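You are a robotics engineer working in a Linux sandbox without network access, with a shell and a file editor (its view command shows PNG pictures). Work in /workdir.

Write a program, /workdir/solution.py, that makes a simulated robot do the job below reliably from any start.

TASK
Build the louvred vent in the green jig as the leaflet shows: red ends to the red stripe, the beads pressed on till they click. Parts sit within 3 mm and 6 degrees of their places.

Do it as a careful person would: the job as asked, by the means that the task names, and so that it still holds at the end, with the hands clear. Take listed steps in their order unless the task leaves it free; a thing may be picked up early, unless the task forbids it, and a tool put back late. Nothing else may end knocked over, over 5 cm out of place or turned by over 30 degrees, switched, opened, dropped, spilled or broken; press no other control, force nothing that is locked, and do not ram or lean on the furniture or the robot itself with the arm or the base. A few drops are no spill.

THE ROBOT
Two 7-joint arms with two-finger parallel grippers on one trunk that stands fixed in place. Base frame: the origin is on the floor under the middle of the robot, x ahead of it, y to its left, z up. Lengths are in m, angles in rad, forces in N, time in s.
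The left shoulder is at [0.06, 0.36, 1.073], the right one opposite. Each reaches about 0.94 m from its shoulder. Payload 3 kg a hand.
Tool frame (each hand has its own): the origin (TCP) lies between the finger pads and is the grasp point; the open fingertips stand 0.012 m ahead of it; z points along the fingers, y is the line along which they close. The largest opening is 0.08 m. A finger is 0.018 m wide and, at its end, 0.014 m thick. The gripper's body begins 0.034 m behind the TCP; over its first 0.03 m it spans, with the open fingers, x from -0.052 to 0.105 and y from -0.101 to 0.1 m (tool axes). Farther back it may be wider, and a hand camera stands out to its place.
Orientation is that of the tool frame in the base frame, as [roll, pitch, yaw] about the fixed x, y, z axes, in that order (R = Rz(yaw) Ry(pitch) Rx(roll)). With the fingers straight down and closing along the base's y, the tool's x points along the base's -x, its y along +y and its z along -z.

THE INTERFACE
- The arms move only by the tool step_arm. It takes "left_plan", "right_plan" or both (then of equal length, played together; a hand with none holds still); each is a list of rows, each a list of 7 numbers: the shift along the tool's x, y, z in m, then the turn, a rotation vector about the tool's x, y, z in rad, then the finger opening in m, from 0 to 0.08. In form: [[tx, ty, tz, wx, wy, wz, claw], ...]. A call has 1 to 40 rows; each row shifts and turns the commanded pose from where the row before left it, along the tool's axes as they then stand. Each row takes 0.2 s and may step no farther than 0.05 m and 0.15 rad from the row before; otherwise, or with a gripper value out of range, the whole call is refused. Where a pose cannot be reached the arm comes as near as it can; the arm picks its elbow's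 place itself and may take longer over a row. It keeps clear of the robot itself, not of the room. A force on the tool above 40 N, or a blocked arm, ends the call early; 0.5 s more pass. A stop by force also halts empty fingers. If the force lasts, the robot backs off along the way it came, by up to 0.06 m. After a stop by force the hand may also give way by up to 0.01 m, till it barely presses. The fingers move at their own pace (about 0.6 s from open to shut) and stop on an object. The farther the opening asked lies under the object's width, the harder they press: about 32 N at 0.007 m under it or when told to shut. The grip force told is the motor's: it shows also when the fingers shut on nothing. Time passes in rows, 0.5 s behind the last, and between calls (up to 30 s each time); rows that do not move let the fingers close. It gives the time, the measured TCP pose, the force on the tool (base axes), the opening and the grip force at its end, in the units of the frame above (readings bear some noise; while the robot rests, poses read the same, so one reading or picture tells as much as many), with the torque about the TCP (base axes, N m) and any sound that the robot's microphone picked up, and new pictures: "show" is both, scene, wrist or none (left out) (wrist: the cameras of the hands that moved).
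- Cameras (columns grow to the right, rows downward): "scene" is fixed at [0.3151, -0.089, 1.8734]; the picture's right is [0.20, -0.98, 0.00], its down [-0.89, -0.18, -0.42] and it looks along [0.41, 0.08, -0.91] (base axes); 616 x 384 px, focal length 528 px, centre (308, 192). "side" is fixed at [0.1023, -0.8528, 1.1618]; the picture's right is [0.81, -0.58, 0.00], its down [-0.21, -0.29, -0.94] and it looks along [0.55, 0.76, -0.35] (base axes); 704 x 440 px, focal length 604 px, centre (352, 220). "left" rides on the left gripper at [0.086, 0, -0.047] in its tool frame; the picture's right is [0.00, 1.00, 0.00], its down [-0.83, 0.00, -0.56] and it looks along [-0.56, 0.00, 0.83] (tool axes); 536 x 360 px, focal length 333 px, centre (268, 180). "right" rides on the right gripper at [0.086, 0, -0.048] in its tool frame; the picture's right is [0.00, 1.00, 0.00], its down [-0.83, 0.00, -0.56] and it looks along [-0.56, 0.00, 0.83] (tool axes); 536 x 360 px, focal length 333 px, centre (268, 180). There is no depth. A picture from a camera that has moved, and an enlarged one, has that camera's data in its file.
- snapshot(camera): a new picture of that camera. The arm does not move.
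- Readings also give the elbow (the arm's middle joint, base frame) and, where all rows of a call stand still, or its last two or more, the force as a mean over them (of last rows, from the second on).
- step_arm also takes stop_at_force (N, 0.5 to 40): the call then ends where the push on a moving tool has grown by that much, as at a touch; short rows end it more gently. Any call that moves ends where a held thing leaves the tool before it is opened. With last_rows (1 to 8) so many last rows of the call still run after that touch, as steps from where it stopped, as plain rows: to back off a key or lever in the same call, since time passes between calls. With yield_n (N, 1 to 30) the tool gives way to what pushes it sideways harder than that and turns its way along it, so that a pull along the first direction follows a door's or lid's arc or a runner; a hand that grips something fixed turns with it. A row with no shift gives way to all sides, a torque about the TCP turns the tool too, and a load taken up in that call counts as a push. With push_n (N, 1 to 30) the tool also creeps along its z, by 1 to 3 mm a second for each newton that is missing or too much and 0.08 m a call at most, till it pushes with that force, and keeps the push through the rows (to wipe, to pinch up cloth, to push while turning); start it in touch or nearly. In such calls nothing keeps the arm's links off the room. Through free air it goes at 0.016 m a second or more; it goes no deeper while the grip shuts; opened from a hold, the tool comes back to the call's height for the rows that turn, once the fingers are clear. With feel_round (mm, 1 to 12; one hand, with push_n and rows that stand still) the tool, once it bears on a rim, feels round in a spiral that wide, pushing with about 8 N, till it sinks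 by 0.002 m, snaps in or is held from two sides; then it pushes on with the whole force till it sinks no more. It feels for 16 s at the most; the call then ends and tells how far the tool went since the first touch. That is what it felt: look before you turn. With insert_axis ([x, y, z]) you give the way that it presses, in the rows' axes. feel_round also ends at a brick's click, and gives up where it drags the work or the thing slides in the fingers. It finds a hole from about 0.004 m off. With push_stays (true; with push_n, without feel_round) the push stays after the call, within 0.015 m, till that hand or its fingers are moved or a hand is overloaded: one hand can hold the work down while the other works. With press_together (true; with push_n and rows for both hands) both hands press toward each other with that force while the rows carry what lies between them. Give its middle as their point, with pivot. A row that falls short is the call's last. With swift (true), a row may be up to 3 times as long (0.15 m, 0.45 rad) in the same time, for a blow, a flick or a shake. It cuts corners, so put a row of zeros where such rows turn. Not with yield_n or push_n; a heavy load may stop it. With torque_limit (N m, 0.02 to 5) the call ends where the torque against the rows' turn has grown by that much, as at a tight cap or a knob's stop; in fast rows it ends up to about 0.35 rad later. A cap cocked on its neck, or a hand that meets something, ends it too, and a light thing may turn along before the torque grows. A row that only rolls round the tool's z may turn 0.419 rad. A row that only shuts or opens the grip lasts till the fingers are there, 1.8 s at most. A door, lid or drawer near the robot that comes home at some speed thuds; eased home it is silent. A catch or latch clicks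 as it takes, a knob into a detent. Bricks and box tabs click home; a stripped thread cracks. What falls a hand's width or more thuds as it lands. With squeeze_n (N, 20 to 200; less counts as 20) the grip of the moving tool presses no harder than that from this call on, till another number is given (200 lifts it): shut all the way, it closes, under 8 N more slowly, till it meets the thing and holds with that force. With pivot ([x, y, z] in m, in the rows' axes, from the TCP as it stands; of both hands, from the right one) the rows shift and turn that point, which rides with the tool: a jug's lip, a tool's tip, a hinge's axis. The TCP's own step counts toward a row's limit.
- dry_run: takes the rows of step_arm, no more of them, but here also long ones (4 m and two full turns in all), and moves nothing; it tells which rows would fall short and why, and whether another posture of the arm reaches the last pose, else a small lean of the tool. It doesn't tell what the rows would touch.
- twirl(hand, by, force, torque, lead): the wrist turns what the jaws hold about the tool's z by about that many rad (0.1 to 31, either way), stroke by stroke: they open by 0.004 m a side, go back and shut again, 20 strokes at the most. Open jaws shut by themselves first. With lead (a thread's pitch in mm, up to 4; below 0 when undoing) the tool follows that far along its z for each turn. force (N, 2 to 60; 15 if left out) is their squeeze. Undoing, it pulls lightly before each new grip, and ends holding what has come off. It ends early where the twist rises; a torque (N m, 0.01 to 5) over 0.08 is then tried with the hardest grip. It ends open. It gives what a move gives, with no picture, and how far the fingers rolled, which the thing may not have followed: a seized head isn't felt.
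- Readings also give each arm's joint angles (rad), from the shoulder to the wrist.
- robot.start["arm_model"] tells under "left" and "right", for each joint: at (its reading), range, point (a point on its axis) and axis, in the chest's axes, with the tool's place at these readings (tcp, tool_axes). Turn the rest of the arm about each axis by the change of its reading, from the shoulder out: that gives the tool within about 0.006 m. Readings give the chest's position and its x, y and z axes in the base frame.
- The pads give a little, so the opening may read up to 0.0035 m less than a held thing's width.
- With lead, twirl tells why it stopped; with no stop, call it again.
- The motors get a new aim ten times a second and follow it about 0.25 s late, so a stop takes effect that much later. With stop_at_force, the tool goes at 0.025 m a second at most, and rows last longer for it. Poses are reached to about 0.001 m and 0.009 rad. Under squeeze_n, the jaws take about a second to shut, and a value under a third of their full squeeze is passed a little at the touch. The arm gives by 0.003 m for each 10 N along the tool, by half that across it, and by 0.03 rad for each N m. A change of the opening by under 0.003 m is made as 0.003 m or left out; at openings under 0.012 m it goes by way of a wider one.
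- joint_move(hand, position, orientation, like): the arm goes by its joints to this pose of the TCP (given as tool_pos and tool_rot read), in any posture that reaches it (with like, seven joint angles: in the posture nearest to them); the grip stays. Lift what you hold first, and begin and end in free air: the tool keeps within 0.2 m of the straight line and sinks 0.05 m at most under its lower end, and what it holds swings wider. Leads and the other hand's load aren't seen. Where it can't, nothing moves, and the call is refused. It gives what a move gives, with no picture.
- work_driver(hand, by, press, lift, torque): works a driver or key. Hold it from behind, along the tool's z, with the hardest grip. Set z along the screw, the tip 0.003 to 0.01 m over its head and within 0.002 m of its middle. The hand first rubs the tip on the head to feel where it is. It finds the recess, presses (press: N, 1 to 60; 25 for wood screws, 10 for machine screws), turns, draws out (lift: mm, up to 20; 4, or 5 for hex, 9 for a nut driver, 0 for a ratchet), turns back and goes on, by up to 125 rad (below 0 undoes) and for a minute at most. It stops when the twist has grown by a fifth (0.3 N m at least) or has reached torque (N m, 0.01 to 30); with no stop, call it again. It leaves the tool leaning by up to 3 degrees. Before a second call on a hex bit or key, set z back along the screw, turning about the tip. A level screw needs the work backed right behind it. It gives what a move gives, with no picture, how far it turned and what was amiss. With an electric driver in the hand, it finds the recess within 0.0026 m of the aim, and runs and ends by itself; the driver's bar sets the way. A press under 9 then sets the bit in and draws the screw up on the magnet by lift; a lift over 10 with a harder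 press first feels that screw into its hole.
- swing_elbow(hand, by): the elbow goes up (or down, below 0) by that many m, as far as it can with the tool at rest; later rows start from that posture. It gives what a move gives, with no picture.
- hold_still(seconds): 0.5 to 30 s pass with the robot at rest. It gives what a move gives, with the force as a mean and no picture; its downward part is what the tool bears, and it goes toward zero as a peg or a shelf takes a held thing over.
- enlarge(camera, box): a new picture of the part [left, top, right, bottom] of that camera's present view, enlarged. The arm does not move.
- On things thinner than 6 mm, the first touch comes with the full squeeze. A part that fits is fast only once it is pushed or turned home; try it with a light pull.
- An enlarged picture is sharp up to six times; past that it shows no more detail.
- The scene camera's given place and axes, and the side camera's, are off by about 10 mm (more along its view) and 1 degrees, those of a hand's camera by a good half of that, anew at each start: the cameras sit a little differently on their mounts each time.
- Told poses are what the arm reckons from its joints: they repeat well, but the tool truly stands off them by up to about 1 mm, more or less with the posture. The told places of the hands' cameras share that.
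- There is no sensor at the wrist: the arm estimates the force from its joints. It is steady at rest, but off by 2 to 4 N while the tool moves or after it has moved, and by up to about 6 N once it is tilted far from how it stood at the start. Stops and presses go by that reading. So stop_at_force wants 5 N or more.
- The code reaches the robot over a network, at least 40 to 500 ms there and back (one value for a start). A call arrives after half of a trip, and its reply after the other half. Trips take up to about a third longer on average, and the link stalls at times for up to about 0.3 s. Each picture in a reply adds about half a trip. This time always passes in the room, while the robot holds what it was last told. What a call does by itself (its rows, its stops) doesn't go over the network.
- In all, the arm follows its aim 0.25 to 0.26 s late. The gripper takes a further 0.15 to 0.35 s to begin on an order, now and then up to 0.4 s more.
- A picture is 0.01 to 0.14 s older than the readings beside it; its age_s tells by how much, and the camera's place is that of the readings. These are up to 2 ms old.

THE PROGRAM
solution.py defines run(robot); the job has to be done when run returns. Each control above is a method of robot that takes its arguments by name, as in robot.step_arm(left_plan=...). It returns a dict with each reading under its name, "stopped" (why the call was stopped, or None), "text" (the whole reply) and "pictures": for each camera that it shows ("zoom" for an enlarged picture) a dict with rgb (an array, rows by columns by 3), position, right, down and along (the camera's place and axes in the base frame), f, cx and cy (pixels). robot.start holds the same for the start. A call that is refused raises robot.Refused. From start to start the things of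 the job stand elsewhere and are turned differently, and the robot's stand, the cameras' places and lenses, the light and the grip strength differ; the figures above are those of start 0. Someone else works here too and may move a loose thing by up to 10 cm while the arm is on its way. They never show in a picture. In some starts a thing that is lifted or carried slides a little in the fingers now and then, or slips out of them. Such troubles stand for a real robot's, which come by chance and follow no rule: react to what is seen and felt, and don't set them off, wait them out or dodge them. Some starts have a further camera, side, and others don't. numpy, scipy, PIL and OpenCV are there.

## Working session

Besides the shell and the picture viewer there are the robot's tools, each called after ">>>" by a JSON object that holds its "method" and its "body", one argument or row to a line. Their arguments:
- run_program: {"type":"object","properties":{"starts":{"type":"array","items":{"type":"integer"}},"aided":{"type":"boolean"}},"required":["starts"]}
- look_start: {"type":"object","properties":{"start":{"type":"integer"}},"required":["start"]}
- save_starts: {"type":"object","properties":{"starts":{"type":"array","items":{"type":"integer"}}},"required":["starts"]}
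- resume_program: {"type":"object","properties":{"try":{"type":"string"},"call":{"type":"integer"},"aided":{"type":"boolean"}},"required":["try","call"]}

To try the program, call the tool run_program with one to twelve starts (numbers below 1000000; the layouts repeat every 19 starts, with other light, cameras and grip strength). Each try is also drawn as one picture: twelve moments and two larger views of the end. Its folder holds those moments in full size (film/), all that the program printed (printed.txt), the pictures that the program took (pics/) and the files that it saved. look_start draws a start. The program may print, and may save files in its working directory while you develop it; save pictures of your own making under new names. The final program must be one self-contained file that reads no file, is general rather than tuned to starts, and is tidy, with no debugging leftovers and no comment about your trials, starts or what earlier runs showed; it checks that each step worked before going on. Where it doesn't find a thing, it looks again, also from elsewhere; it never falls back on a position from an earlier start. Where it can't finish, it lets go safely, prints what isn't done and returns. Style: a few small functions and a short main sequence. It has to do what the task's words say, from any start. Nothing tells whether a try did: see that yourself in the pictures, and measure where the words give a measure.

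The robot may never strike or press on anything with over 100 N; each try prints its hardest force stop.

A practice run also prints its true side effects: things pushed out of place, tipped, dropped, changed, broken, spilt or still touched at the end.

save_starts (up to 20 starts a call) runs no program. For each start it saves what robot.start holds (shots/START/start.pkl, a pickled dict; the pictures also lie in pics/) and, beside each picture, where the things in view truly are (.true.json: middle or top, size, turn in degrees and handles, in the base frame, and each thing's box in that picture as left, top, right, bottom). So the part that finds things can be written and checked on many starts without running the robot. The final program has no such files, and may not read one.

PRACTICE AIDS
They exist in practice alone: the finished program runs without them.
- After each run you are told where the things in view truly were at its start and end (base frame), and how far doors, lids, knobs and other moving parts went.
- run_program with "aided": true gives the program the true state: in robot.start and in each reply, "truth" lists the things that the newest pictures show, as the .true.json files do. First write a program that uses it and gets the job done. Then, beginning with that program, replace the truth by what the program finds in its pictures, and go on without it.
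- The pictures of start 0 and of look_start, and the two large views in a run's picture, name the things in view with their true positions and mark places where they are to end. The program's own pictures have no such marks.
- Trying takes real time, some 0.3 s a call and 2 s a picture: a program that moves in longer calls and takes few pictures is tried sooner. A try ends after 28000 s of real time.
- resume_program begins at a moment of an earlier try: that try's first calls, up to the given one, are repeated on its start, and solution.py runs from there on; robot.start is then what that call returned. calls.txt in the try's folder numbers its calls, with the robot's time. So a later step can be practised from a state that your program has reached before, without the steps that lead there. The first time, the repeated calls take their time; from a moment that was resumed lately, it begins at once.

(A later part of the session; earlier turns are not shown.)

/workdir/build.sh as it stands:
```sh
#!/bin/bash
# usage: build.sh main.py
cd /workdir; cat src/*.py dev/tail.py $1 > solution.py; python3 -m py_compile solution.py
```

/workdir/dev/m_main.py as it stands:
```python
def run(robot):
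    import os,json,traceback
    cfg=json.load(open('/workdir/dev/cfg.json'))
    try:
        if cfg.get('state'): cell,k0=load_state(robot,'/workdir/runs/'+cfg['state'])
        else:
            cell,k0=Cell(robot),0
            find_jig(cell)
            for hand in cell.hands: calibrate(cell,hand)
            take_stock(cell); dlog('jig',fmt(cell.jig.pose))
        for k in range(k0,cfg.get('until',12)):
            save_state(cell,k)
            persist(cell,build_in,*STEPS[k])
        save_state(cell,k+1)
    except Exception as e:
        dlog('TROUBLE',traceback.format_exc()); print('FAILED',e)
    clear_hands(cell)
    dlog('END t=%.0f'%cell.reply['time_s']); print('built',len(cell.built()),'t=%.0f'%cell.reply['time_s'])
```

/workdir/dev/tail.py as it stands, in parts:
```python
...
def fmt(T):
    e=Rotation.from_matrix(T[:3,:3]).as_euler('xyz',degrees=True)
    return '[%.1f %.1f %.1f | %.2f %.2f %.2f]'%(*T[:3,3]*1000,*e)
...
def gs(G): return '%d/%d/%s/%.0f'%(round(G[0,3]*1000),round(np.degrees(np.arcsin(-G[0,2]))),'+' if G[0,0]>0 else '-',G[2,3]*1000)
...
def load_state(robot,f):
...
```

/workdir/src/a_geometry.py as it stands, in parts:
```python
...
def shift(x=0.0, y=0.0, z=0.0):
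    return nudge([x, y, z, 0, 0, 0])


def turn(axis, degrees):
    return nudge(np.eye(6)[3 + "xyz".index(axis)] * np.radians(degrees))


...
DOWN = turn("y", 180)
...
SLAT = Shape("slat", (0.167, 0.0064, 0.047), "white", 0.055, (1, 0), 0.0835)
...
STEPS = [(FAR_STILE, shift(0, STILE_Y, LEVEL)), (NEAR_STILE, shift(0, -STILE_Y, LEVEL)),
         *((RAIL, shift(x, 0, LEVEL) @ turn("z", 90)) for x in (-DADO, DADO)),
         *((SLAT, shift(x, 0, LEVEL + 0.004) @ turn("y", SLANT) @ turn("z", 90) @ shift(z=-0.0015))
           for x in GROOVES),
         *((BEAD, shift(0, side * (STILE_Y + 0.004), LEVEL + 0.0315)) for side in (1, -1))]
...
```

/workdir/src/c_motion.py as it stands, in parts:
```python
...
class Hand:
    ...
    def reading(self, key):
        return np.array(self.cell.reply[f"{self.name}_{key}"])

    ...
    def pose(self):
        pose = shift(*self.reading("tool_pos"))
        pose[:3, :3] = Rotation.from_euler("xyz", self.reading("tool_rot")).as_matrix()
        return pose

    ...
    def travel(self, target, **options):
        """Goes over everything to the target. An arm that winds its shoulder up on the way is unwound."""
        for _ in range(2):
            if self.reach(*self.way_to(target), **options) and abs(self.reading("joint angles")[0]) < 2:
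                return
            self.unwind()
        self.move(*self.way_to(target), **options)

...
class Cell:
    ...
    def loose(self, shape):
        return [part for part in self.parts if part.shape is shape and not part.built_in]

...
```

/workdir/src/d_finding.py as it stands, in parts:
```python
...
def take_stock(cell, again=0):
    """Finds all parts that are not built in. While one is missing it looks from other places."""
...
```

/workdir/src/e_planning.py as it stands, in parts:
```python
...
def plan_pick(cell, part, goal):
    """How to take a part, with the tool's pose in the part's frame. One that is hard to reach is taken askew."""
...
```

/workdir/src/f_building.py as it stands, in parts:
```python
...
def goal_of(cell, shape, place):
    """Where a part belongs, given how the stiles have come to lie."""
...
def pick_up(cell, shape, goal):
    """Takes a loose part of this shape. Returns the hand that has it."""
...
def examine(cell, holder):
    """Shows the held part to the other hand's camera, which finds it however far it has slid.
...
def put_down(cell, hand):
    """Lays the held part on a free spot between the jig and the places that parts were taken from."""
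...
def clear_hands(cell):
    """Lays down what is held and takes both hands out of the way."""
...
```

```bash
cd /workdir; cat src/e_planning.py src/g_main.py; cat dev/tail.py
```

```text
# ---------------------------------------------------------------- choosing grips
# A grip is the tool's pose in the part's frame. Each choice has a price; the cheapest chain of grips is taken.

ROOM = 0.0015           # kept between a hand and whatever it should not touch
RELEASE = 0.008         # how much wider than a part the fingers open to let it go
HAND_OVER = 3.0         # the price of passing a part to the other hand
SKEWS = sorted(itertools.product(range(-40, 41, 10), range(-30, 31, 15)), key=lambda pair: np.hypot(*pair))


def width(shape, grip):
    return 2 * np.abs(grip[:3, 1]) @ shape.half


@functools.lru_cache
def grips_on(shape, face=0):
    """Grips over one of the long faces, and their prices: best is square, deep, central, with a landmark in view."""
    grips, prices, height = [], [], shape.half[2 - face % 2]
    steps, thin = int(min(0.9 * shape.half[0], 0.1) / 0.0125), height < 0.005
    depths = {min(depth, 2 * height - 0.002) for depth in (0.02, 0.015, 0.01)} | ({0.008, 0.012} if thin else set())
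    for along, roll, yaw, depth in itertools.product(np.arange(-steps, steps + 1), range(-40, 41, 10), (0, 180), depths):
        lead = np.abs(turn("y", roll)[2, :3]) @ (0.009, 0, 0.012)
        place = turn("x", 90 * face) @ shift(0.0125 * along, 0, height - depth + lead)
        grips.append(place @ turn("y", roll) @ turn("z", yaw) @ DOWN)
        lens = turn("x", -90 * face) @ grips[-1] @ LENS
        side = np.sign(grips[-1][0, 0])
        x, _, z = apply(inv(lens), np.outer((-1, 1), height * UP) + (side * shape.landmark, 0, 0)).T
        blind = max(np.abs(x / z)) > 0.46 or side * lens[0, 3] < shape.landmark + 0.008
        cramped, shallow = max(0, height + 0.032 - lens[2, 3]), max(depths) - depth
        prices.append(norm([along / 4, roll / (4 if thin else 35), shallow / 0.0045, cramped / 0.006, 3 * blind]) ** 2)
    clear = gaps(np.array(grips), hand_shape(WIDE)[-len(BODY):], shape.boxes) > 2 * ROOM
    return np.array(grips)[clear], np.array(prices)[clear]


def obstacles(cell, but=None):
    return boxes_of(cell.things(but)) + cell.rack + [(shift(z=cell.table - 0.5), np.array([2, 2, 0.5]))]


def upper_face(part):
    """Which of its long faces a part turns upward, and the way that this face looks."""
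    ways = [(part.pose @ turn("x", 90 * face))[:3, 2] for face in range(4)]
    return max(enumerate(ways), key=lambda pair: pair[1][2])


def taking(cell, hand, part, poses, narrowest):
    """The price of coming down round a part to each of the poses, and the opening for it."""
    prices, openings, boxes = hand.strain(poses), np.zeros(len(poses)), obstacles(cell, part)
    for margin in (0.028, 0.02, 0.012, 0.008):
        index = np.flatnonzero((prices < np.inf) & (openings == 0))
        boxes_there = hand_shape(min(narrowest + margin, WIDE))
        for up, others in ((0, boxes), (0.02, boxes), (0, part.boxes()), (0.01, part.boxes())):
            index = index[gaps(shift(*up * upper_face(part)[1]) @ poses[index], boxes_there, others) > ROOM]
        openings[index] = min(narrowest + margin, WIDE)
        prices[index] += 0.008 / margin
    return np.where(openings > 0, prices, np.inf), openings


def seatings(shape):
    """The ways a part may lie as it goes in, each with how far short of its place the hand may let go of it.

    A slat can be started a little steeper than its grooves, which lifts the hand over the end rail.
    """
    if shape is not SLAT:
        return [(flip, [0]) for flip in shape.flips]
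    steeper = shift(z=-0.016) @ turn("x", -5) @ shift(z=0.016)
    return [(tilt @ flip, np.arange(least, 0.039, 0.002))
            for tilt, least in ((shift(), 0), (steeper, 0.028)) for flip in shape.flips]


def placing(cell, hand, part, grips, goal):
    """For each grip: the price of bringing the part to the goal, its seating, and how far short the hand stops."""
    boxes, fingers, ways = obstacles(cell, part), hand_shape(2 * part.shape.half[1] + RELEASE), []
    for seating, backs in seatings(part.shape):
        short, blocked = np.zeros(len(grips)), np.flatnonzero(grips[:, 2, 2] < -0.65)
        for back in backs:
            short[blocked], poses = back, goal @ shift(z=back) @ seating @ grips[blocked]
            able = hand.strain(poses) < np.inf
            able[able] = gaps(poses[able], fingers, boxes) > ROOM
            blocked = blocked[~able]
        prices = np.maximum(hand.strain(goal @ nudge(np.outer(short, np.eye(6)[2])) @ seating @ grips),
                            hand.strain(goal @ shift(z=part.shape.entry + 0.008) @ seating @ grips)) + 150 * short
        prices[blocked] = prices[grips[:, 2, 2] >= -0.65] = np.inf
        ways.append((prices, np.tile(seating, (len(grips), 1, 1)), short))
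    best = np.argmin([prices for prices, _, _ in ways], axis=0), np.arange(len(grips))
    return [np.array(column)[best] for column in zip(*ways)]


def side_by_side(grips, others):
    """Which grips leave room for which of the other hand's, with both cameras pointing outward."""
    def inmost(poses):
        return (np.sign(poses[:, 0, :1]) * apply(poses, corners(hand_shape(WIDE)))[..., 0]).min(axis=1)

    return (np.outer(grips[:, 0, 0], others[:, 0, 0]) < 0) & (np.add.outer(inmost(grips), inmost(others)) > 0.008)


def route(cell, part, goal, hand, grips, prices, distrust=0):
    """The cheapest way to the goal from one of this hand's grips: its price, and the grips of the hands in turn.

    `distrust` is the price of not changing hands. A part that is held from below is first taken from the side.
    """
    chains, best = [[grip] for grip in grips], (np.inf, [])
    while chains and len(chains[0]) <= 4 and prices.min() < best[0]:
        totals = prices + placing(cell, hand, part, grips, goal)[0] + distrust * (len(chains[0]) == 1)
        if totals.min() < best[0]:
            best = totals.min(), chains[totals.argmin()]
        hand, (taken, extra) = cell.other(hand), grips_on(part.shape, int(grips[0, 2, 2] > 0.5))
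        table = np.where(side_by_side(grips, taken), prices[:, None], np.inf)
        able = table.min(axis=0) < np.inf
        grips, prices = taken[able], (table.min(axis=0) + extra + HAND_OVER)[able]
        chains = [chains[index] + [grip] for index, grip in zip(table.argmin(axis=0)[able], grips)]
    return best


def askew(shape, face, grips, lean, twist):
    """Tool poses from which the closing fingers swivel a part by `twist` and tip it by `lean` into these grips.

    The upper finger lies behind the part's top edge and pulls it over onto the lower one.
    """
    roll = turn("x", 90 * face)
    edge = roll @ shift(*np.abs(roll[:3, :3] @ shape.half) * (0, np.sign(lean), 1))
    poses = edge @ turn("x", lean) @ shift(y=-0.012 * np.tan(np.radians(lean))) @ inv(edge) @ grips
    swivel = roll @ nudge(np.outer(poses[:, 0, 3], np.eye(6)[0]))
    return swivel @ turn("z", twist) @ inv(swivel) @ poses


Pick = collections.namedtuple("Pick", "skew price hand part grip pose opening")


def plan_pick(cell, part, goal):
    """How to take a part, with the tool's pose in the part's frame. One that is hard to reach is taken askew."""
    face, options = upper_face(part)[0], []
    grips, prices = grips_on(part.shape, face)
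    steepest = np.degrees(np.arctan2(part.shape.half[2 - face % 2], part.shape.half[1 + face % 2]))
    for lean, twist in (pair for pair in SKEWS if abs(pair[0]) < steepest):
        skew = np.hypot(lean, twist)
        if options and skew > options[0].skew + (20 if part.shape is RAIL else 5):
            break
        poses = askew(part.shape, face, grips, lean, twist)
        for hand in cell.hands:
            extra, openings = taking(cell, hand, part, part.pose @ poses, width(part.shape, grips[0]) + 0.0004 * skew)
            price, chain = route(cell, part, goal, hand, grips[extra < np.inf], (prices + extra)[extra < np.inf])
            if chain:
                index = norm(grips - chain[0], axis=(1, 2)).argmin()
                options.append(Pick(skew, price + 2 * (skew > 0) + 0.1 * skew, hand, part, grips[index], poses[index], openings[index]))
    return min(options, key=lambda option: option.price, default=None)


def plan_push(cell, part, spot):
    """The hand and tool pose whose shut fingertips best push on a spot, against the spot's z."""
    poses = np.array([shift(*spot[:3, 3]) @ turn("z", yaw) @ turn("y", lean) @ DOWN @ shift(z=-0.012)
                      for yaw, lean in itertools.product(range(0, 360, 15), range(-40, 41, 10))])
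    clear = gaps(poses, hand_shape(0), obstacles(cell, part)) > -ROOM
    prices = [np.where(clear, hand.strain(poses) + 12 * (1 + poses[:, :3, 2] @ spot[:3, 2]), np.inf)
              for hand in cell.hands]
    if np.min(prices) == np.inf:
        raise Trouble(f"no hand can push on the {part.shape.name}")
    side, index = np.unravel_index(np.argmin(prices), np.shape(prices))
    return cell.hands[side], poses[index]


def run(robot):
    cell = Cell(robot)
    try:
        find_jig(cell)
        for hand in cell.hands:
            calibrate(cell, hand)
        take_stock(cell)
        for shape, place in STEPS:
            persist(cell, build_in, shape, place)
        print("The vent is built.")
    except (Trouble, robot.Refused) as trouble:
        undone = ", ".join(shape.name for shape, _ in STEPS[len(cell.built()):])
        print(f"Stopped: {trouble}. Not built in: {undone}.")
    for _ in range(3):
        with contextlib.suppress(Trouble, robot.Refused):
            return clear_hands(cell)
    print("The hands are not clear of the work.")

# ======== dev
import pickle, time, sys
DEBUG=False
np.set_printoptions(precision=4,suppress=True,linewidth=200)
_vi=View.__init__
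def _vinit(self,picture,camera,blockers):
    _vi(self,picture,camera,blockers); self.rgb=picture['rgb']; self.picture=picture
View.__init__=_vinit
def overlay(view,things,others=(),scale=2):
    im=cv2.resize(view.rgb,None,fx=scale,fy=scale,interpolation=cv2.INTER_CUBIC)
    boxes=[b for t in {*things,*others} for b in t.boxes()]+view.blockers
    for t in things:
        idx,n,f,w=seen_edges(view,t,boxes,3)
        px=view.project(apply(t.pose,t.shape.pieces[idx].reshape(-1,3)).reshape(-1,2,3))
        for p,ff,ww in zip(px,f,w):
            a=p[0]*0.75+p[1]*0.25;b=p[0]*0.25+p[1]*0.75
            c=(0,255,255) if abs(ff)<1.0 and ww>0.2 else (255,0,255) if ww>0.2 else (60,60,255)
            cv2.line(im,tuple((((a+.5)*scale-.5)*16).astype(int).tolist()),tuple((((b+.5)*scale-.5)*16).astype(int).tolist()),c,1,cv2.LINE_AA,4)
    return im
def pack(v): return dict(picture=v.picture,mount=v.camera.mount,hue=v.camera.table_hue,blockers=v.blockers,offset=v.offset,told=v.told,cam=id(v.camera))
def unpack(ds):
    cams={};out=[]
    for d in ds:
        c=cams.setdefault(d['cam'],Camera()); c.mount=d['mount'];c.table_hue=d['hue']
        v=View(d['picture'],c,d['blockers']); v.offset=d['offset']; v.told=d.get('told',v.told); out.append(v)
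    return out
def fmt(T):
    e=Rotation.from_matrix(T[:3,:3]).as_euler('xyz',degrees=True)
    return '[%.1f %.1f %.1f | %.2f %.2f %.2f]'%(*T[:3,3]*1000,*e)
def f6(v): return '[%.2f %.2f %.2f | %.2f %.2f %.2f]'%(*v[:3]*1000,*np.degrees(v[3:]))
def against_truth(parts,s):
    import glob,json
    seen={}
    for f in glob.glob(f'/workdir/shots/{s%19}/pics/*.true.json'):
        for t in json.load(open(f))['things']: seen[(t['name'],tuple(t['centre']))]=t
    o=[]
    for p in parts:
        t=min(seen.values(),key=lambda t:norm(p.pose[:2,3]-t['centre'][:2]))
        d=1000*norm(p.pose[:2,3]-t['centre'][:2]); e=wrap(heading(p.pose)-t['yaw']-90*(p.shape in(RAIL,SLAT)))
        if 'stile' not in p.shape.name: e=wrap(2*e)/2
        if d>4 or abs(e)>1.5 or p.shape.name not in t['name']: o.append('BAD %s/%s d%.0f e%.0f'%(p.shape.name,t['name'],d,e))
    return len(parts),o
LOG={'n':0,'pic':0,'t':0}
def dlog(*a):
    with open('log.txt','a') as f: print('[%d]'%LOG['n'],*a,file=f)
_refine=refine
def refine(*a):
    LOG['refine']=r=_refine(*a); return r
def gs(G): return '%d/%d/%s/%.0f'%(round(G[0,3]*1000),round(np.degrees(np.arcsin(-G[0,2]))),'+' if G[0,0]>0 else '-',G[2,3]*1000)
def dpic(name,view,things,cell):
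    LOG['pic']+=1
    cv2.imwrite('d%03d_%s.jpg'%(LOG['pic'],name),overlay(view,things,cell.things(),2)[...,::-1])
    pickle.dump(dict(view=pack(view),things=[(t.shape.name,t.pose,t.built_in) for t in cell.things()]),open('d%03d_%s.pkl'%(LOG['pic'],name),'wb'))
def log_call(cell,control,args):
    LOG['n']+=1; r=cell.reply
    t=r['text']
    if r['stopped'] or 'out of reach' in t or 'heard' in t: dlog('   !',[l.replace('out of reach, approached as far as the arm can','OOR').replace(' (1 is at the shoulder)','').replace("the force on the tool changed by as much as was asked; the commanded pose now lies on the row's line, as far along as the tool got",'touch')[:260] for l in t.split('\n') if not l.startswith(('left_','right_','chest','time_s','left joints allow','right joints allow','stops so far'))])
_cp=Cell.picture
def _picture(self,*a,**k):
    LOG['n']+=1
    return _cp(self,*a,**k)
Cell.picture=_picture
SHAPES={s.name:s for s in (JIG,NEAR_STILE,FAR_STILE,RAIL,SLAT,BEAD)}
def save_state(cell,k):
    pickle.dump(dict(k=k,n=LOG['n'],table=cell.table,jig=cell.jig.pose,parts=[(p.shape.name,p.pose,p.built_in) for p in cell.parts],
        rack=cell.rack,cleared=cell.cleared,clicks=cell.clicks,hands=[(h.camera.mount,h.camera.table_hue,h.aim,h.opening) for h in cell.hands],start={k:v for k,v in cell.robot.start.items()}),open('state%02d.pkl'%k,'wb'))
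    dlog('== step',k,'t=%.0f'%cell.reply['time_s'])
def load_state(robot,f):
    D=pickle.load(open(f,'rb')); now=robot.start
    class R:
        start=D['start']
        def __getattr__(s,n): return getattr(robot,n)
    cell=Cell(R()); cell.table=D['table']; cell.jig=Thing(JIG,D['jig']); LOG['n']=D['n']; cell.cleared=D.get('cleared',[]); cell.clicks=D.get('clicks',0); cell.rack=D.get('rack',[])
    if 'left_tool_pos' in now: cell.reply=now
    for n,p,b in D['parts']:
        cell.parts.append(Thing(SHAPES[n],p)); cell.parts[-1].built_in=b
    for h,(m,hue,aim,o) in zip(cell.hands,D['hands']): h.camera.mount,h.camera.table_hue,h.aim,h.opening=m,hue,aim,o
    return cell,D['k']
```

```bash
cd /workdir; cat src/f_building.py
```

```text
# ---------------------------------------------------------------- building

def goal_of(cell, shape, place):
    """Where a part belongs, given how the stiles have come to lie."""
    stiles = {part.shape: part.pose for part in cell.built()}
    if shape is BEAD:
        side = np.sign(place[1, 3])
        stile = stiles[FAR_STILE if side > 0 else NEAR_STILE]
        return shift(*stile[:3, 3]) @ turn("z", heading(stile)) @ shift(0, -side * STILE_Y, -LEVEL) @ place
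    if shape in (RAIL, SLAT):
        ends = np.array([apply(stiles[stile], place[None, :3, 3] * (1, 0, 0))[0] for stile in (NEAR_STILE, FAR_STILE)])
        across = unit((ends[1] - ends[0]) * (1, 1, 0))
        return frame(np.cross(across, UP), across, UP, ends.mean(axis=0)) @ shift(-place[0, 3], 0, -LEVEL) @ place
    return cell.jig.pose @ shift(y=0.0005 * np.sign(place[1, 3])) @ place


def take_hold(hand, part, grip, lift=(0, 0, 0)):
    """Shuts the fingers on a part. A small lift frees it to come square between them."""
    hand.set_fingers(0)
    hand.move(shift(*lift) @ hand.aim, pace=0.005)
    if not hand.holds(part, grip):
        raise Trouble(f"the {hand.name} hand missed the {part.shape.name}")
    hand.load, hand.grip, hand.grip_known, hand.error = part, grip, True, shift()


def choose_pick(cell, shape, goal):
    """The squarest pick among the outermost loose parts of this shape; one that lies on the work comes first."""
    loose, work = sorted(cell.loose(shape), key=lambda part: -part.pose[1, 3]), boxes_of([cell.jig, *cell.built()])
    for group in ([part for part in loose if gap(part.boxes(), work) < 0.005], loose[:2], loose[2:]):
        picks = [pick for pick in (plan_pick(cell, part, goal) for part in group) if pick]
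        if picks:
            return min(picks, key=lambda pick: pick.skew)
    raise Trouble(f"no {shape.name} is in sight and in reach")


def pick_up(cell, shape, goal):
    """Takes a loose part of this shape. Returns the hand that has it."""
    pick = choose_pick(cell, shape, goal)
    hand, part, expected, up = pick.hand, pick.part, pick.part.pose, upper_face(pick.part)[1]
    astray = expected[2, 2] < 0.98 or expected[2, 3] > cell.table + shape.half[2] + RACK + 0.002
    dlog('pick', hand.name, shape.name, gs(pick.grip), 'skew %.0f open %.0f' % (pick.skew, pick.opening * 1000)) #DEV
    cell.other(hand).park()
    hand.travel(shift(*0.07 * up) @ part.pose @ pick.pose, opening=pick.opening)
    view = hand.look()
    score = locate(part, [view], slack(part, up, 0.002, 1, (0.0004, 0.1)), cell.things(part))
    dlog('  seen %.2f' % score, f6(between(expected, part.pose))); dpic('pick', view, [part], cell) #DEV
    if score < 0.5 or norm(between(expected, part.pose)[:3]) > 0.02:
        part.pose = expected
        raise Trouble(f"the {shape.name} is no longer where it was")
    above, doubt = shift(*0.035 * up) @ part.pose @ pick.pose, 0.003 * astray
    if (hand.feel(above, force=TOUCH + 2) > 0.004 or not hand.reach(above)
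            or hand.feel(shift(*-(0.035 + doubt) * up) @ above, force=TOUCH + 2) > 0.004 + doubt):
        raise Trouble(f"something is in the way of the {shape.name}")
    take_hold(hand, part, pick.grip, 0.012 * up)
    hand.grip_known = pick.skew == 0 and not astray
    if shape is not SLAT:
        cell.cleared.append(expected[:3, 3])
    hand.move(shift(*0.06 * up) @ hand.aim, pace=0.015)
    return hand


def sight(cell, hand, wobble):
    """A picture from a loaded hand. What is built tells how far the hand is from its told pose; the grip takes that up."""
    part, view = hand.load, hand.look()
    told = view.told
    view.told = before = told @ hand.error
    settle_view(view, [cell.jig, *cell.built()], [part], wobble)
    hand.error, part.pose = inv(told) @ view.told, view.told @ inv(before) @ part.pose
    hand.grip = inv(part.pose) @ hand.pose
    return view


def measure(cell, hand):
    """Finds out just how the held part sits in the fingers. Returns which of its pieces the picture shows."""
    part, view = hand.load, sight(cell, hand, UNSURE)
    carried = part.pose #DEV
    spread = slack(part, hand.pose[:3, 1], 0.001, 0.5, (0.0005, 0.2)) * (2, 1, 1, 1, 1, 1)
    score = min(refine(part, [view], spread, cell.things(part)))
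    shown = matches(part, view, cell.things(part), 0.5) > 0.5
    hand.grip_known = score > 0.55 and shown[part.shape.kinds["across"]].any()
    dlog('  measure %.2f %.2f' % LOG['refine'], 'err', f6(between(shift(), hand.error)), 'in hand', f6(between(carried, part.pose))); dpic('measure', view, cell.things(), cell) #DEV
    if hand.grip_known:
        hand.grip = inv(part.pose) @ hand.pose
    return shown


def examine(cell, holder):
    """Shows the held part to the other hand's camera, which finds it however far it has slid.

    A part that is held flat, by its narrow edges, can also have rolled; it takes two pictures to tell.
    """
    part, viewer, flat = holder.load, cell.other(holder), width(holder.load.shape, holder.grip) > 0.04
    place = shift(0.68, cell.jig.pose[1, 3] / 2, cell.table + 0.16) @ turn("x", 0 if flat else -35 * holder.side)
    poses = np.array([place @ flip @ inv(face_of(holder.grip)) @ holder.grip for flip in FLIPS[:2]])
    holder.travel(holder.drawn_in(min(poses, key=lambda pose: abs(holder.wrist(pose)[1])), 0.7))
    sight(cell, holder, UNSURE)
    views, spread = [], slack(part, holder.pose[:3, 1], 0.003, 2, (0.0005, 2.5 if flat else 0.2))
    carried = part.pose #DEV
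    for yaw in (90, 65, 115):
        viewer.travel(viewer.drawn_in(viewing(part.pose[:3, 3], 0.3, -yaw * viewer.side, -10), 0.7), opening=WIDE)
        views.append(viewer.look())
        settle_view(views[-1], [cell.jig, *cell.built()], [part], UNSURE)
        score = locate(part, views, spread, cell.things(part), np.array([10, 4, 4, 4, 4, 4]))
        dlog('  examine %.2f %.2f' % (score, LOG['refine'][1]), 'in hand', f6(between(carried, part.pose))); dpic('examine', views[-1], cell.things(), cell) #DEV
        if len(views) > flat and min(score, support(part, views, cell.things(part), "across", 0.5, doubt=0.5)) > 0.55:
            break
    else:
        raise Trouble(f"the {part.shape.name} is not to be made out in the {holder.name} hand")
    holder.grip, holder.grip_known = inv(part.pose) @ holder.pose, True
    viewer.park()


def has_slid(cell, hand, shown):
    """Whether the held part's edges have left the places in the picture that showed them before."""
    view = sight(cell, hand, STEADY)
    now = matches(hand.load, view, cell.things(hand.load), within=2.2)
    telling = shown & np.isfinite(now)
    across = telling & hand.load.shape.kinds["across"]
    dlog('  sight', 'err', f6(between(shift(), hand.error)), 'kept %.0f/%d, %.0f/%d' % (now[telling].sum(), telling.sum(), now[across].sum(), across.sum())); dpic('sight', view, cell.things(), cell) #DEV
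    return now[telling].sum() < 0.6 * telling.sum() or now[across].sum() < 0.45 * across.sum()


def face_of(grip):
    """The turn from a part's frame to one whose z is the face that the grip comes from."""
    return max((turn("x", 90 * face) for face in range(4)), key=lambda roll: -roll[:3, 2] @ grip[:3, 2])


def let_go(hand):
    """Opens the fingers a little and backs away."""
    part, hand.load = hand.load, None
    hand.set_fingers(width(part.shape, hand.grip) + RELEASE)
    hand.move(shift(*0.04 * (part.pose @ face_of(hand.grip))[:3, 2]) @ hand.aim, pace=0.01)


def put_down(cell, hand):
    """Lays the held part on a free spot between the jig and the places that parts were taken from."""
    part, roll, jig = hand.load, face_of(hand.grip), cell.jig.pose[:3, 3]
    hand.feel(shift(*0.05 * (part.pose @ roll)[:3, 2]) @ hand.aim, force=15)
    level = cell.table + np.abs(roll[:3, 2]) @ part.shape.half
    poses = np.array([shift(*(jig + share * (place - jig))[:2], level) @ turn("z", yaw) @ inv(roll)
                      for place in cell.cleared for share in np.linspace(0, 1, 11) for yaw in range(0, 360, 15)])
    room = gaps(poses, part.shape.boxes + hand_boxes(hand.grip, WIDE), boxes_of(cell.things(part)) + cell.rack)
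    pose = poses[(hand.strain(poses @ hand.grip) - 1000 * np.minimum(room, 0.02)).argmin()]
    hand.travel(shift(z=0.08) @ pose @ hand.grip)
    hand.feel(shift(z=-0.003) @ pose @ hand.grip)
    let_go(hand)
    part.pose = pose


def hand_over(cell, giver, grip, examined):
    """Passes the part to the other hand, which takes it with this grip. Returns the hand that then has it."""
    taker, part = cell.other(giver), giver.load
    grips = {giver: giver.grip, taker: grip}
    up = -unit(giver.grip[:3, 2] + grip[:3, 2])
    ahead = unit(np.cross(grips[cell.left][:3, 0] - grips[cell.right][:3, 0], up))
    middle = frame(ahead, np.cross(up, ahead), up, (giver.grip[:3, 3] + grip[:3, 3]) / 2)
    meeting = shift(0.62, 0, cell.table + 0.17) @ inv(middle)
    giver.travel(meeting @ giver.grip)
    if not examined:
        measure(cell, giver)
    if not giver.grip_known:
        return giver
    outward, aside = face_of(grip)[:3, 2], np.array([0.06 * np.sign(grip[0, 0]), 0, 0])
    taker.travel(part.pose @ shift(*0.05 * outward + aside) @ grip, opening=width(part.shape, grip) + 0.03)
    taker.move(part.pose @ shift(*0.03 * outward) @ grip)
    if taker.feel(part.pose @ grip) > 0.003:
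        raise Trouble("the hands do not meet")
    take_hold(taker, part, grip)
    giver.load = None
    giver.set_fingers(width(part.shape, giver.grip) + 0.02)
    giver.move(giver.aim @ shift(z=-0.04), giver.aim @ shift(0.06, 0, -0.08), pace=0.015)
    giver.park()
    return taker


def corner_first(shape, towards):
    """Poses that lead a part into a snug place: its lowest corner goes in, runs against the walls, the rest follows.

    `towards` tells which corner, by its signs along the part's x and y.
    """
    signs = np.sign(towards[:2]) * shape.snug
    corner = shift(*signs * shape.half[:2], -shape.half[2])
    pitch, roll = np.degrees(0.002 / shape.half[:2]) * signs * (1, -1)
    steps = ((-1, -2, 4, 1, 1), (-1, -2, -2, 1, 1), (1.3, -2, -2, 1, 1), (1.3, -2, -2, 0, 1), (1, 1.2, -2, 0, 1),
             (1, 1.2, -2, 0, 0), (0, 0, -4, 0, 0), (0, 0, -10.5, 0, 0))
    return [shift(*0.001 * signs * (x, y), shape.entry + 0.001 * z)
            @ corner @ turn("y", pitch * a) @ turn("x", roll * b) @ inv(corner) for x, y, z, a, b in steps]


def proud(part, goal):
    """How far the higher end of a part stands above its place."""
    return apply(inv(goal) @ part.pose, np.outer((-1, 1), part.shape.half * (1, 0, 0)))[:, 2].max()


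def insert(cell, hand, goal):
    """Lines the held part up and slides it in as far as the hand may go. Backs out and fails if an end catches."""
    part, shape = hand.load, hand.load.shape
    _, seating, short = (column[0] for column in placing(cell, hand, part, hand.grip[None], goal))

    def tool(pose):
        return goal @ pose @ seating @ hand.grip

    aside = (-0.055, 0, 0) if shape is BEAD else -0.025 * tool(shift())[:3, 0] @ goal[:3, 0] * goal[:3, 0]
    hand.travel(shift(*aside) @ tool(shift(z=shape.entry + 0.05)))
    edges = measure(cell, hand)
    if not hand.grip_known:
        return False
    hand.move(tool(shift(z=shape.entry + 0.035)), tool(shift(z=shape.entry + 0.012)))
    if has_slid(cell, hand, edges):
        return False
    way, up = [tool(pose) for pose in corner_first(shape, apply(inv(goal), hand.shoulder[None])[0])], goal[:3, 2]
    if hand.feel(way[0]) > 0.003 or not hand.reach(way[0]):
        return False
    dlog('  lined up', f6(between(way[0] @ inv(hand.grip), part.pose))) #DEV
    hand.feel(*way[1:], force=10)
    dlog('  started', f6(between(goal @ seating, part.pose)), hand.reading('contact_force')) #DEV
    going = not has_slid(cell, hand, edges) and proud(part, goal) < shape.entry - (0.002 if shape is BEAD else 0.004)
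    if going and shape.entry > 0.01:
        hand.feel(shift(*(short - shape.entry + 0.009) * up) @ way[-1], force=10)
        going = proud(part, goal) < shape.entry - 0.012
    if not going:
        hand.move(shift(*0.025 * up) @ way[-1], pace=0.008)
        return False
    dlog('  in', f6(between(goal @ seating, part.pose)), 'short %.1f' % (short * 1000), hand.reading('contact_force')) #DEV
    let_go(hand)
    return True


def push(cell, part, goal, force):
    """Pushes on the part's top with shut fingertips. Returns the hand that did."""
    hand, pose = plan_push(cell, part, goal @ shift(z=part.shape.half[2]))
    up, height = goal[:3, 2], max(proud(part, goal), 0)
    cell.other(hand).park()
    hand.travel(shift(*(height + 0.018) * up) @ pose, opening=0)
    hand.feel(shift(*-0.0008 * force * up) @ pose, force=force, pace=0.002)
    dlog('  pushed', hand.name, 'from %.1f' % (height * 1000), 'to %.1f' % ((hand.pose - pose)[:3, 3] @ up * 1000), hand.reading('contact_force')) #DEV
    if part.shape is SLAT:
        part.pose = goal @ shift(z=max(0, (hand.pose - pose)[:3, 3] @ up))
    hand.move(shift(*(height + 0.02) * up) @ pose, pace=0.02)
    return hand


def started(part, goal):
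    """Whether a part is in line with its place and has entered it."""
    error = min((between(goal @ flip, part.pose) for flip in part.shape.flips), key=norm)
    return (abs(error[0]) < 0.01 and abs(error[1]) < 0.003 + 0.05 * error[2] and norm(error[3:]) < 0.12
            and proud(part, goal) < part.shape.entry - 0.003)


def inspect(cell, hand, part, goal):
    """Looks at a part in the jig from two sides, to learn how it and the stiles lie. Tells whether it was seen."""
    views, known, spread = [], [cell.jig, *cell.built()], np.r_[[0.002] * 3, [0.02] * 3]
    if part.shape in (RAIL, SLAT):
        spread[[0, 3]] = 0.0002, 0.005
    cell.other(hand).park()
    for yaw in (-20, -70):
        hand.travel(hand.drawn_in(viewing(part.pose[:3, 3], 0.3, yaw * hand.side, 12), 0.7), opening=WIDE)
        views.append(hand.look())
        settle_view(views[-1], known, [part], UNSURE)
    guesses = [Thing(part.shape, pose) for pose in (part.pose, goal)]
    scores = [locate(guess, views, spread, cell.things(part), 3) for guess in guesses]
    if max(scores) > 0.6:
        part.pose = guesses[np.argmax(scores)].pose
        stiles = {stile: slack(stile, UP, 0.0006, 0.15, (0.0002, 0.1)) for stile in cell.built()[:2]}
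        fit(views, {**stiles, part: spread}, known, reaches=(3, 2, 2))
    dlog('  inspect %.2f %.2f' % tuple(scores), f6(min((between(goal @ flip, part.pose) for flip in part.shape.flips), key=norm))); dpic('inspect', views[1], cell.things(), cell) #DEV
    return max(scores) > 0.6


def seat(cell, hand, part, goal):
    """Sees a part that has entered its place right down into it. Tells whether it is there."""
    for again in range(3):
        if started(part, goal) and (again or proud(part, goal) > 0.008):
            hand = push(cell, part, goal, 8 + 4 * again)
        if not (inspect(cell, hand, part, goal) and started(part, goal)):
            break
        if proud(part, goal) < (0.004 if part.shape is BEAD else 0.0025):
            return True
    return False


def click_on(cell, bead, goal):
    """Presses a bead down, harder each time, till it has been heard to click. One that does not is upside down."""
    clicks = sum(part.shape is BEAD for part in cell.built())
    for force in (22, 34):
        if cell.clicks <= clicks:
            push(cell, bead, goal, force)
    if cell.clicks <= clicks:
        bead.pose = bead.pose @ turn("x", 180)
        raise Trouble("the bead does not click")


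def fetch(cell, shape, goal):
    """Brings a part to its place and lets go of it there. Returns the hand and the part."""
    hand = pick_up(cell, shape, goal)
    part, failures = hand.load, 0
    for _ in range(10):
        doubtful = not hand.grip_known
        if doubtful:
            examine(cell, hand)
        _, chain = route(cell, part, goal, hand, hand.grip[None], np.zeros(1), HAND_OVER * failures)
        dlog('  chain', [gs(grip) for grip in chain]) if len(chain) != 1 else 0 #DEV
        if not chain:
            break
        if len(chain) > 1:
            hand, failures = hand_over(cell, hand, chain[1], doubtful), 0
        elif insert(cell, hand, goal):
            return hand, part
        else:
            hand.grip_known, failures = False, failures + 1
    raise Trouble(f"the {shape.name} does not go in")


def build_in(cell, shape, place):
    """One step of the leaflet. A part that is already about its place is not fetched anew."""
    goal = goal_of(cell, shape, place)
    part = next((part for part in cell.loose(shape) + cell.lost
                 if part.shape is shape and part.pose[2, 2] > 0 and norm(between(goal, part.pose)[:3]) < 0.06), None)
    if not (part and seat(cell, cell.right if goal[1, 3] < 0 else cell.left, part, goal)):
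        hand, part = fetch(cell, shape, goal)
        if not seat(cell, hand, part, goal):
            raise Trouble(f"the {shape.name} is not in its place")
    if shape is BEAD:
        click_on(cell, part, goal)
    if shape is SLAT:
        part.pose = goal
    part.built_in = True
    cell.parts = [each for each in cell.parts if each is not part] + [part]


def clear_hands(cell):
    """Lays down what is held and takes both hands out of the way."""
    cell.call("hold_still", seconds=1)
    for hand in sorted(cell.hands, key=lambda hand: hand.load is not None):
        hand.aim = hand.pose
        if hand.load:
            put_down(cell, hand)
        else:
            hand.set_fingers(min(hand.reading("finger_gap") + RELEASE, WIDE))
        hand.park(backing=0.04)


def persist(cell, step, *arguments):
    """Does a step. After a mishap it frees the hands, looks the table over again and begins the step anew."""
    for again in range(6):
        try:
            if again:
                clear_hands(cell)
                take_stock(cell, again)
            return step(cell, *arguments)
        except (Trouble, cell.robot.Refused) as trouble:
            print(f"Trouble: {trouble}.")
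            dlog('TROUBLE', trouble) #DEV
    raise Trouble("the same step went wrong again and again")
```

```bash
cd /workdir; echo '{"until":12}' > dev/cfg.json; ./build.sh dev/m_main.py; cp -r src src_050; cat dev/m_y.py; cat dev/m_x.py; tail -5 runs/046_start46/calls.txt; tail -30 runs/046_start46/log.txt | cut -c1-220
```

```text
def run(robot):
    cell,k0=load_state(robot,'/workdir/runs/046_start46/state05.pkl')
    for h in cell.hands: h.aim=h.pose
    clear_hands(cell); take_stock(cell,1)
    part=max(cell.loose(SLAT),key=lambda p:p.pose[0,3])
    for n in range(4):
        pick=plan_pick(cell,part,goal_of(cell,*STEPS[5]))
        try:
            globals()['choose_pick']=lambda *a:pick
            hand=pick_up(cell,SLAT,None); print('held',gs(pick.grip),hand.reading('finger_gap')); examine(cell,hand); print('examined',hand.reading('finger_gap'))
            hand.travel(shift(0.75+0.03*n,0.45,0.85)@turn('z',-40*n)@DOWN); put_down(cell,hand)
        except Trouble as t: print(t,cell.left.reading('finger_gap'))
        clear_hands(cell); take_stock(cell,1); part=max(cell.loose(SLAT),key=lambda p:abs(p.pose[2,1]))
def run(robot):
    cell,k0=load_state(robot,'/workdir/runs/027_start46/state05.pkl')
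    for h in cell.hands: h.aim=h.pose
    clear_hands(cell); take_stock(cell,1)
    for k in range(k0,7):
        save_state(cell,k); persist(cell,build_in,*STEPS[k])
    clear_hands(cell)
325 642.5 s step_arm
326 642.7 s snapshot
327 644.9 s step_arm
328 645.1 s snapshot
329 648.9 s step_arm
[206] parts 12 [('bead', '[805.7 -480.8 728.1 | -0.02 0.09 4.05]'), ('bead', '[765.1 -364.2 728.1 | -0.05 0.03 1.89]'), ('slat', '[654.0 332.8 751.1 | 0.08 -0.08 0.28]'), ('slat', '[654.1 296.4 751.1 | -0.07 -0.09 0.23]'
[206] == step 5 t=421
[206] pick left slat 75/10/+/0 skew 10 open 63
[208]   seen 0.86 [-2.84 0.87 0.08 | -0.01 0.32 -0.20]
[218]   examine 0.52 0.20 in hand [2.05 -9.12 0.26 | 0.78 -1.86 5.40]
[220]   examine 0.52 0.42 in hand [2.82 -9.16 0.81 | 0.59 0.45 6.08]
[222]   examine 0.55 0.43 in hand [2.56 -9.21 0.35 | 0.52 0.25 5.94]
[222] TROUBLE the slat is not to be made out in the left hand
[250] parts 12 [('bead', '[805.6 -480.9 728.1 | -0.02 0.05 4.06]'), ('bead', '[765.1 -364.2 728.1 | -0.03 0.11 1.86]'), ('slat', '[654.2 332.8 751.1 | 0.03 -0.14 0.29]'), ('slat', '[654.5 296.4 751.1 | -0.13 -0.15 0.33]'
[250] TROUBLE no slat is in sight and in reach
[267] parts 12 [('bead', '[805.7 -481.3 728.1 | -0.00 0.03 4.06]'), ('bead', '[765.1 -364.6 728.1 | -0.02 0.11 1.85]'), ('slat', '[654.9 333.3 751.1 | -0.03 -0.14 0.19]'), ('slat', '[655.0 296.9 751.1 | -0.13 -0.15 0.23]
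[267] TROUBLE no slat is in sight and in reach
[285] parts 12 [('bead', '[806.4 -480.8 728.1 | -0.00 0.03 4.05]'), ('bead', '[765.5 -364.1 728.1 | -0.02 -0.03 1.79]'), ('slat', '[653.3 332.4 751.1 | 0.03 -0.16 0.12]'), ('slat', '[654.0 295.9 751.1 | -0.11 -0.19 0.17]
[285] TROUBLE no slat is in sight and in reach
[304] parts 12 [('bead', '[805.8 -481.1 728.1 | -0.01 0.04 4.08]'), ('bead', '[765.1 -364.4 728.1 | -0.01 0.07 1.88]'), ('slat', '[654.0 332.9 751.1 | -0.01 -0.21 0.32]'), ('slat', '[654.3 296.4 751.1 | -0.15 -0.22 0.34]
[304] TROUBLE no slat is in sight and in reach
[321] parts 12 [('bead', '[805.9 -481.0 728.1 | 0.01 0.04 4.09]'), ('bead', '[765.1 -364.3 728.1 | 0.01 0.07 1.87]'), ('slat', '[654.9 333.3 751.1 | -0.09 -0.19 0.21]'), ('slat', '[655.0 297.0 751.1 | -0.18 -0.22 0.21]')
[321] TROUBLE no slat is in sight and in reach
```

```bash
cd /workdir; cat > dev/m_y.py <<'EOF'
def run(robot):
    cell,k0=load_state(robot,'/workdir/runs/046_start46/state05.pkl')
    for h in cell.hands: h.aim=h.pose
    clear_hands(cell); take_stock(cell,1)
    for n in range(3):
        part=max(cell.loose(SLAT),key=lambda p:abs(p.pose[2,1]))
        print('part',fmt(part.pose))
        pick=plan_pick(cell,part,goal_of(cell,*STEPS[5]))
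        if not pick: print('no pick'); break
        try:
            globals()['choose_pick']=lambda *a:pick
            hand=pick_up(cell,SLAT,None); print('held',gs(pick.grip),hand.reading('finger_gap')); examine(cell,hand); print('examined',hand.reading('finger_gap'))
            hand.travel(shift(0.75+0.03*n,0.45,0.85)@turn('z',-40*n)@DOWN); put_down(cell,hand)
        except Trouble as t: print(t,cell.left.reading('finger_gap'))
        clear_hands(cell); take_stock(cell,1)
EOF
./build.sh dev/m_y.py; grep -n "parts 12" runs/046_start46/log.txt | tail -1 | cut -c1-900
```

```text
17:[321] parts 12 [('bead', '[805.9 -481.0 728.1 | 0.01 0.04 4.09]'), ('bead', '[765.1 -364.3 728.1 | 0.01 0.07 1.87]'), ('slat', '[654.9 333.3 751.1 | -0.09 -0.19 0.21]'), ('slat', '[655.0 297.0 751.1 | -0.18 -0.22 0.21]'), ('slat', '[655.0 261.1 751.1 | 0.12 -0.10 0.20]'), ('slat', '[655.3 225.1 751.1 | -0.04 -0.14 0.17]'), ('slat', '[834.1 376.4 723.5 | -89.99 0.01 120.45]')] gone 0
```

>>> {"method": "resume_program", "body": {
  "try": "046_start46",
  "call": 329
}}

```text
start 46: the program ran to its end; ended at 739 s after 47 calls; force stops 0; side effects: none; picture: runs/050_start46/film.png
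truly, at the start (base frame, m): near stile middle [0.834, -0.202, 0.751], turned -169.0 degrees; far stile middle [0.865, -0.287, 0.751], turned 173.0 degrees; end rail middle [0.916, 0.205, 0.747], turned 141.0 degrees; end rail middle [0.834, 0.376, 0.747], turned -119.0 degrees; louvre slat middle [0.655, 0.405, 0.751], turned -90.0 degrees; louvre slat middle [0.655, 0.369, 0.751], turned -90.0 degrees; louvre slat middle [0.655, 0.333, 0.751], turned -90.0 degrees; louvre slat middle [0.655, 0.297, 0.751], turned -90.0 degrees; louvre slat middle [0.655, 0.261, 0.751], turned -90.0 degrees; louvre slat middle [0.655, 0.225, 0.751], turned -90.0 degrees; face bead middle [0.765, -0.364, 0.728], turned 2.0 degrees; face bead middle [0.806, -0.481, 0.728], turned -176.0 degrees
truly, at the end (base frame, m): near stile middle [0.622, 0.0, 0.761], turned -90.0 degrees; far stile middle [0.798, 0.001, 0.761], turned -90.0 degrees; end rail middle [0.71, -0.134, 0.757], turned 90.0 degrees; end rail middle [0.71, 0.134, 0.757], turned -90.0 degrees; louvre slat middle [0.71, 0.091, 0.76], turned -90.0 degrees; louvre slat middle [0.646, 0.361, 0.745], turned -110.0 degrees; louvre slat middle [0.654, 0.332, 0.751], turned -90.0 degrees; louvre slat middle [0.655, 0.297, 0.751], turned -90.0 degrees; louvre slat middle [0.655, 0.261, 0.751], turned -90.0 degrees; louvre slat middle [0.655, 0.225, 0.751], turned -90.0 degrees; face bead middle [0.765, -0.364, 0.728], turned 2.0 degrees; face bead middle [0.806, -0.481, 0.728], turned -176.0 degrees
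part [645.7 369.5 743.4 | 81.07 -3.12 9.12]
the left hand falls short 0.0551
part [645.0 360.2 743.2 | 60.12 -3.15 0.76]
no pick
```

```bash
cd /workdir; cut -c1-700 runs/050_start46/log.txt; ls runs/050_start46
```

```text
[224] parts 12 [('bead', '[805.8 -480.7 728.1 | -0.03 0.09 4.07]'), ('bead', '[765.1 -364.0 728.1 | -0.04 0.10 1.88]'), ('slat', '[654.0 332.4 751.1 | 0.10 -0.14 1.02]'), ('slat', '[654.4 296.3 751.1 | -0.09 -0.15 0.36]'), ('slat', '[654.5 260.5 751.1 | 0.06 -0.05 0.20]'), ('slat', '[654.5 224.6 751.1 | -0.02 -0.06 0.09]'), ('slat', '[645.7 369.5 743.4 | 81.07 -3.12 9.12]')] gone 1
[224] pick left slat -75/-10/-/-0 skew 15 open 73
[226]   seen 0.56 [10.42 -0.60 -0.09 | 0.01 0.22 0.00]
[253] parts 12 [('bead', '[805.8 -480.8 728.1 | -0.03 0.05 4.08]'), ('bead', '[765.2 -364.2 728.1 | -0.01 0.14 1.93]'), ('slat', '[653.3 331.9 751.1 | 0.07 -0.17 0.32]'), ('slat', '[654.4 296.3 751.1 | -0.12 -0.19 0.35]'), ('slat', '[654.5 260.4 751.1 | 0.10 -0.04 0.20]'), ('slat', '[654.6 224.4 751.1 | 0.01 -0.06 0.17]'), ('slat', '[645.0 360.2 743.2 | 60.12 -3.15 0.76]')] gone 1
calls.txt
d001_survey.jpg
d001_survey.pkl
d002_survey.jpg
d002_survey.pkl
d003_survey.jpg
d003_survey.pkl
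d004_survey.jpg
d004_survey.pkl
d005_survey.jpg
d005_survey.pkl
d006_survey.jpg
d006_survey.pkl
d007_pick.jpg
d007_pick.pkl
d008_survey.jpg
d008_survey.pkl
d009_survey.jpg
d009_survey.pkl
d010_survey.jpg
d010_survey.pkl
d011_survey.jpg
d011_survey.pkl
d012_survey.jpg
d012_survey.pkl
d013_survey.jpg
d013_survey.pkl
film
film.png
log.txt
pics
printed.txt
solution.py
```

View /workdir/runs/050_start46/film.png

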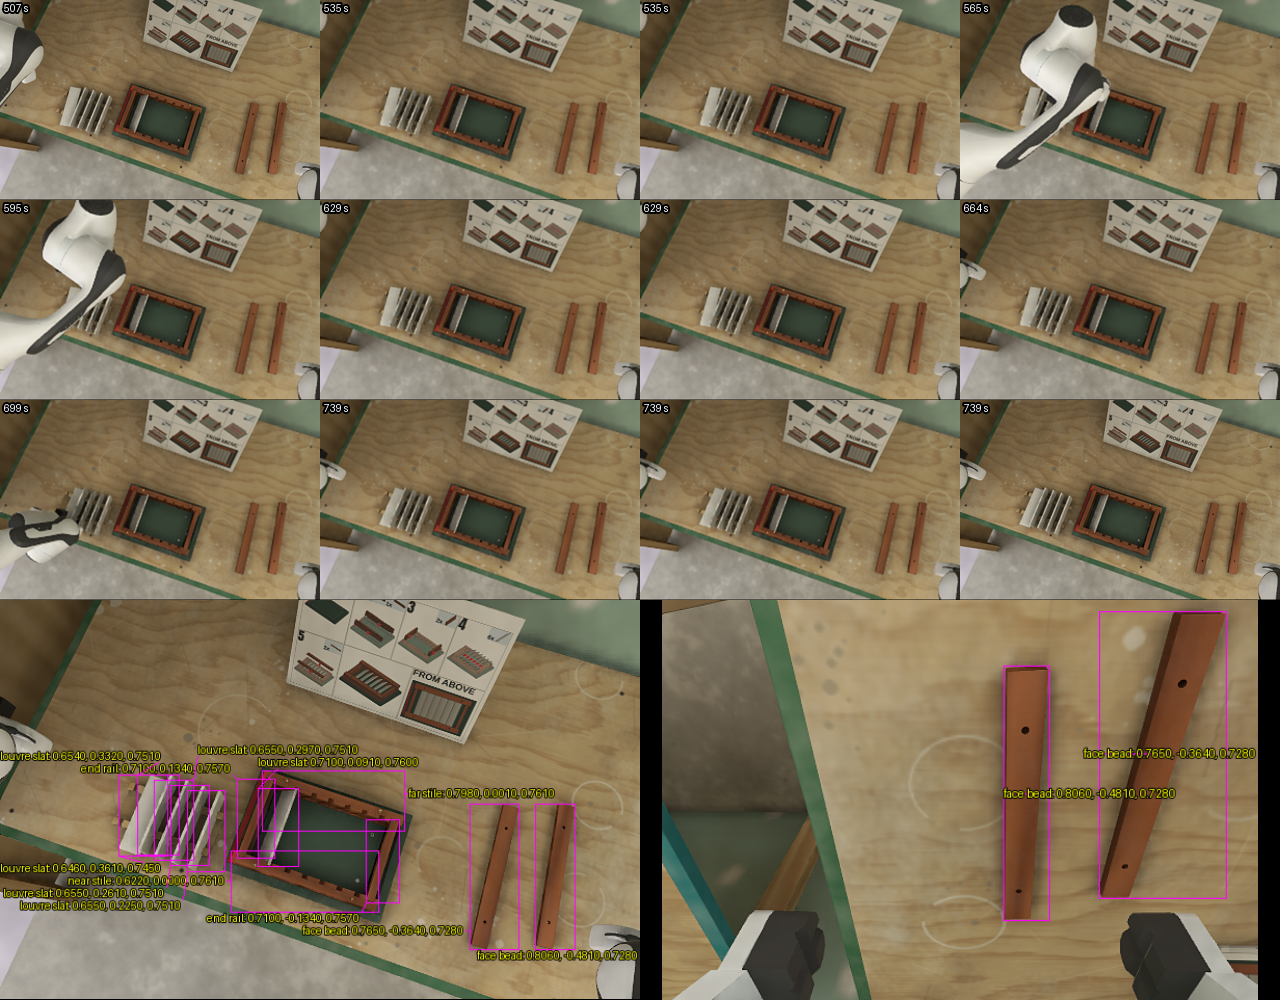

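```bash
cd /workdir; echo '{"until":12}' > dev/cfg.json; ./build.sh dev/m_main.py
```

```text
(no output)
```

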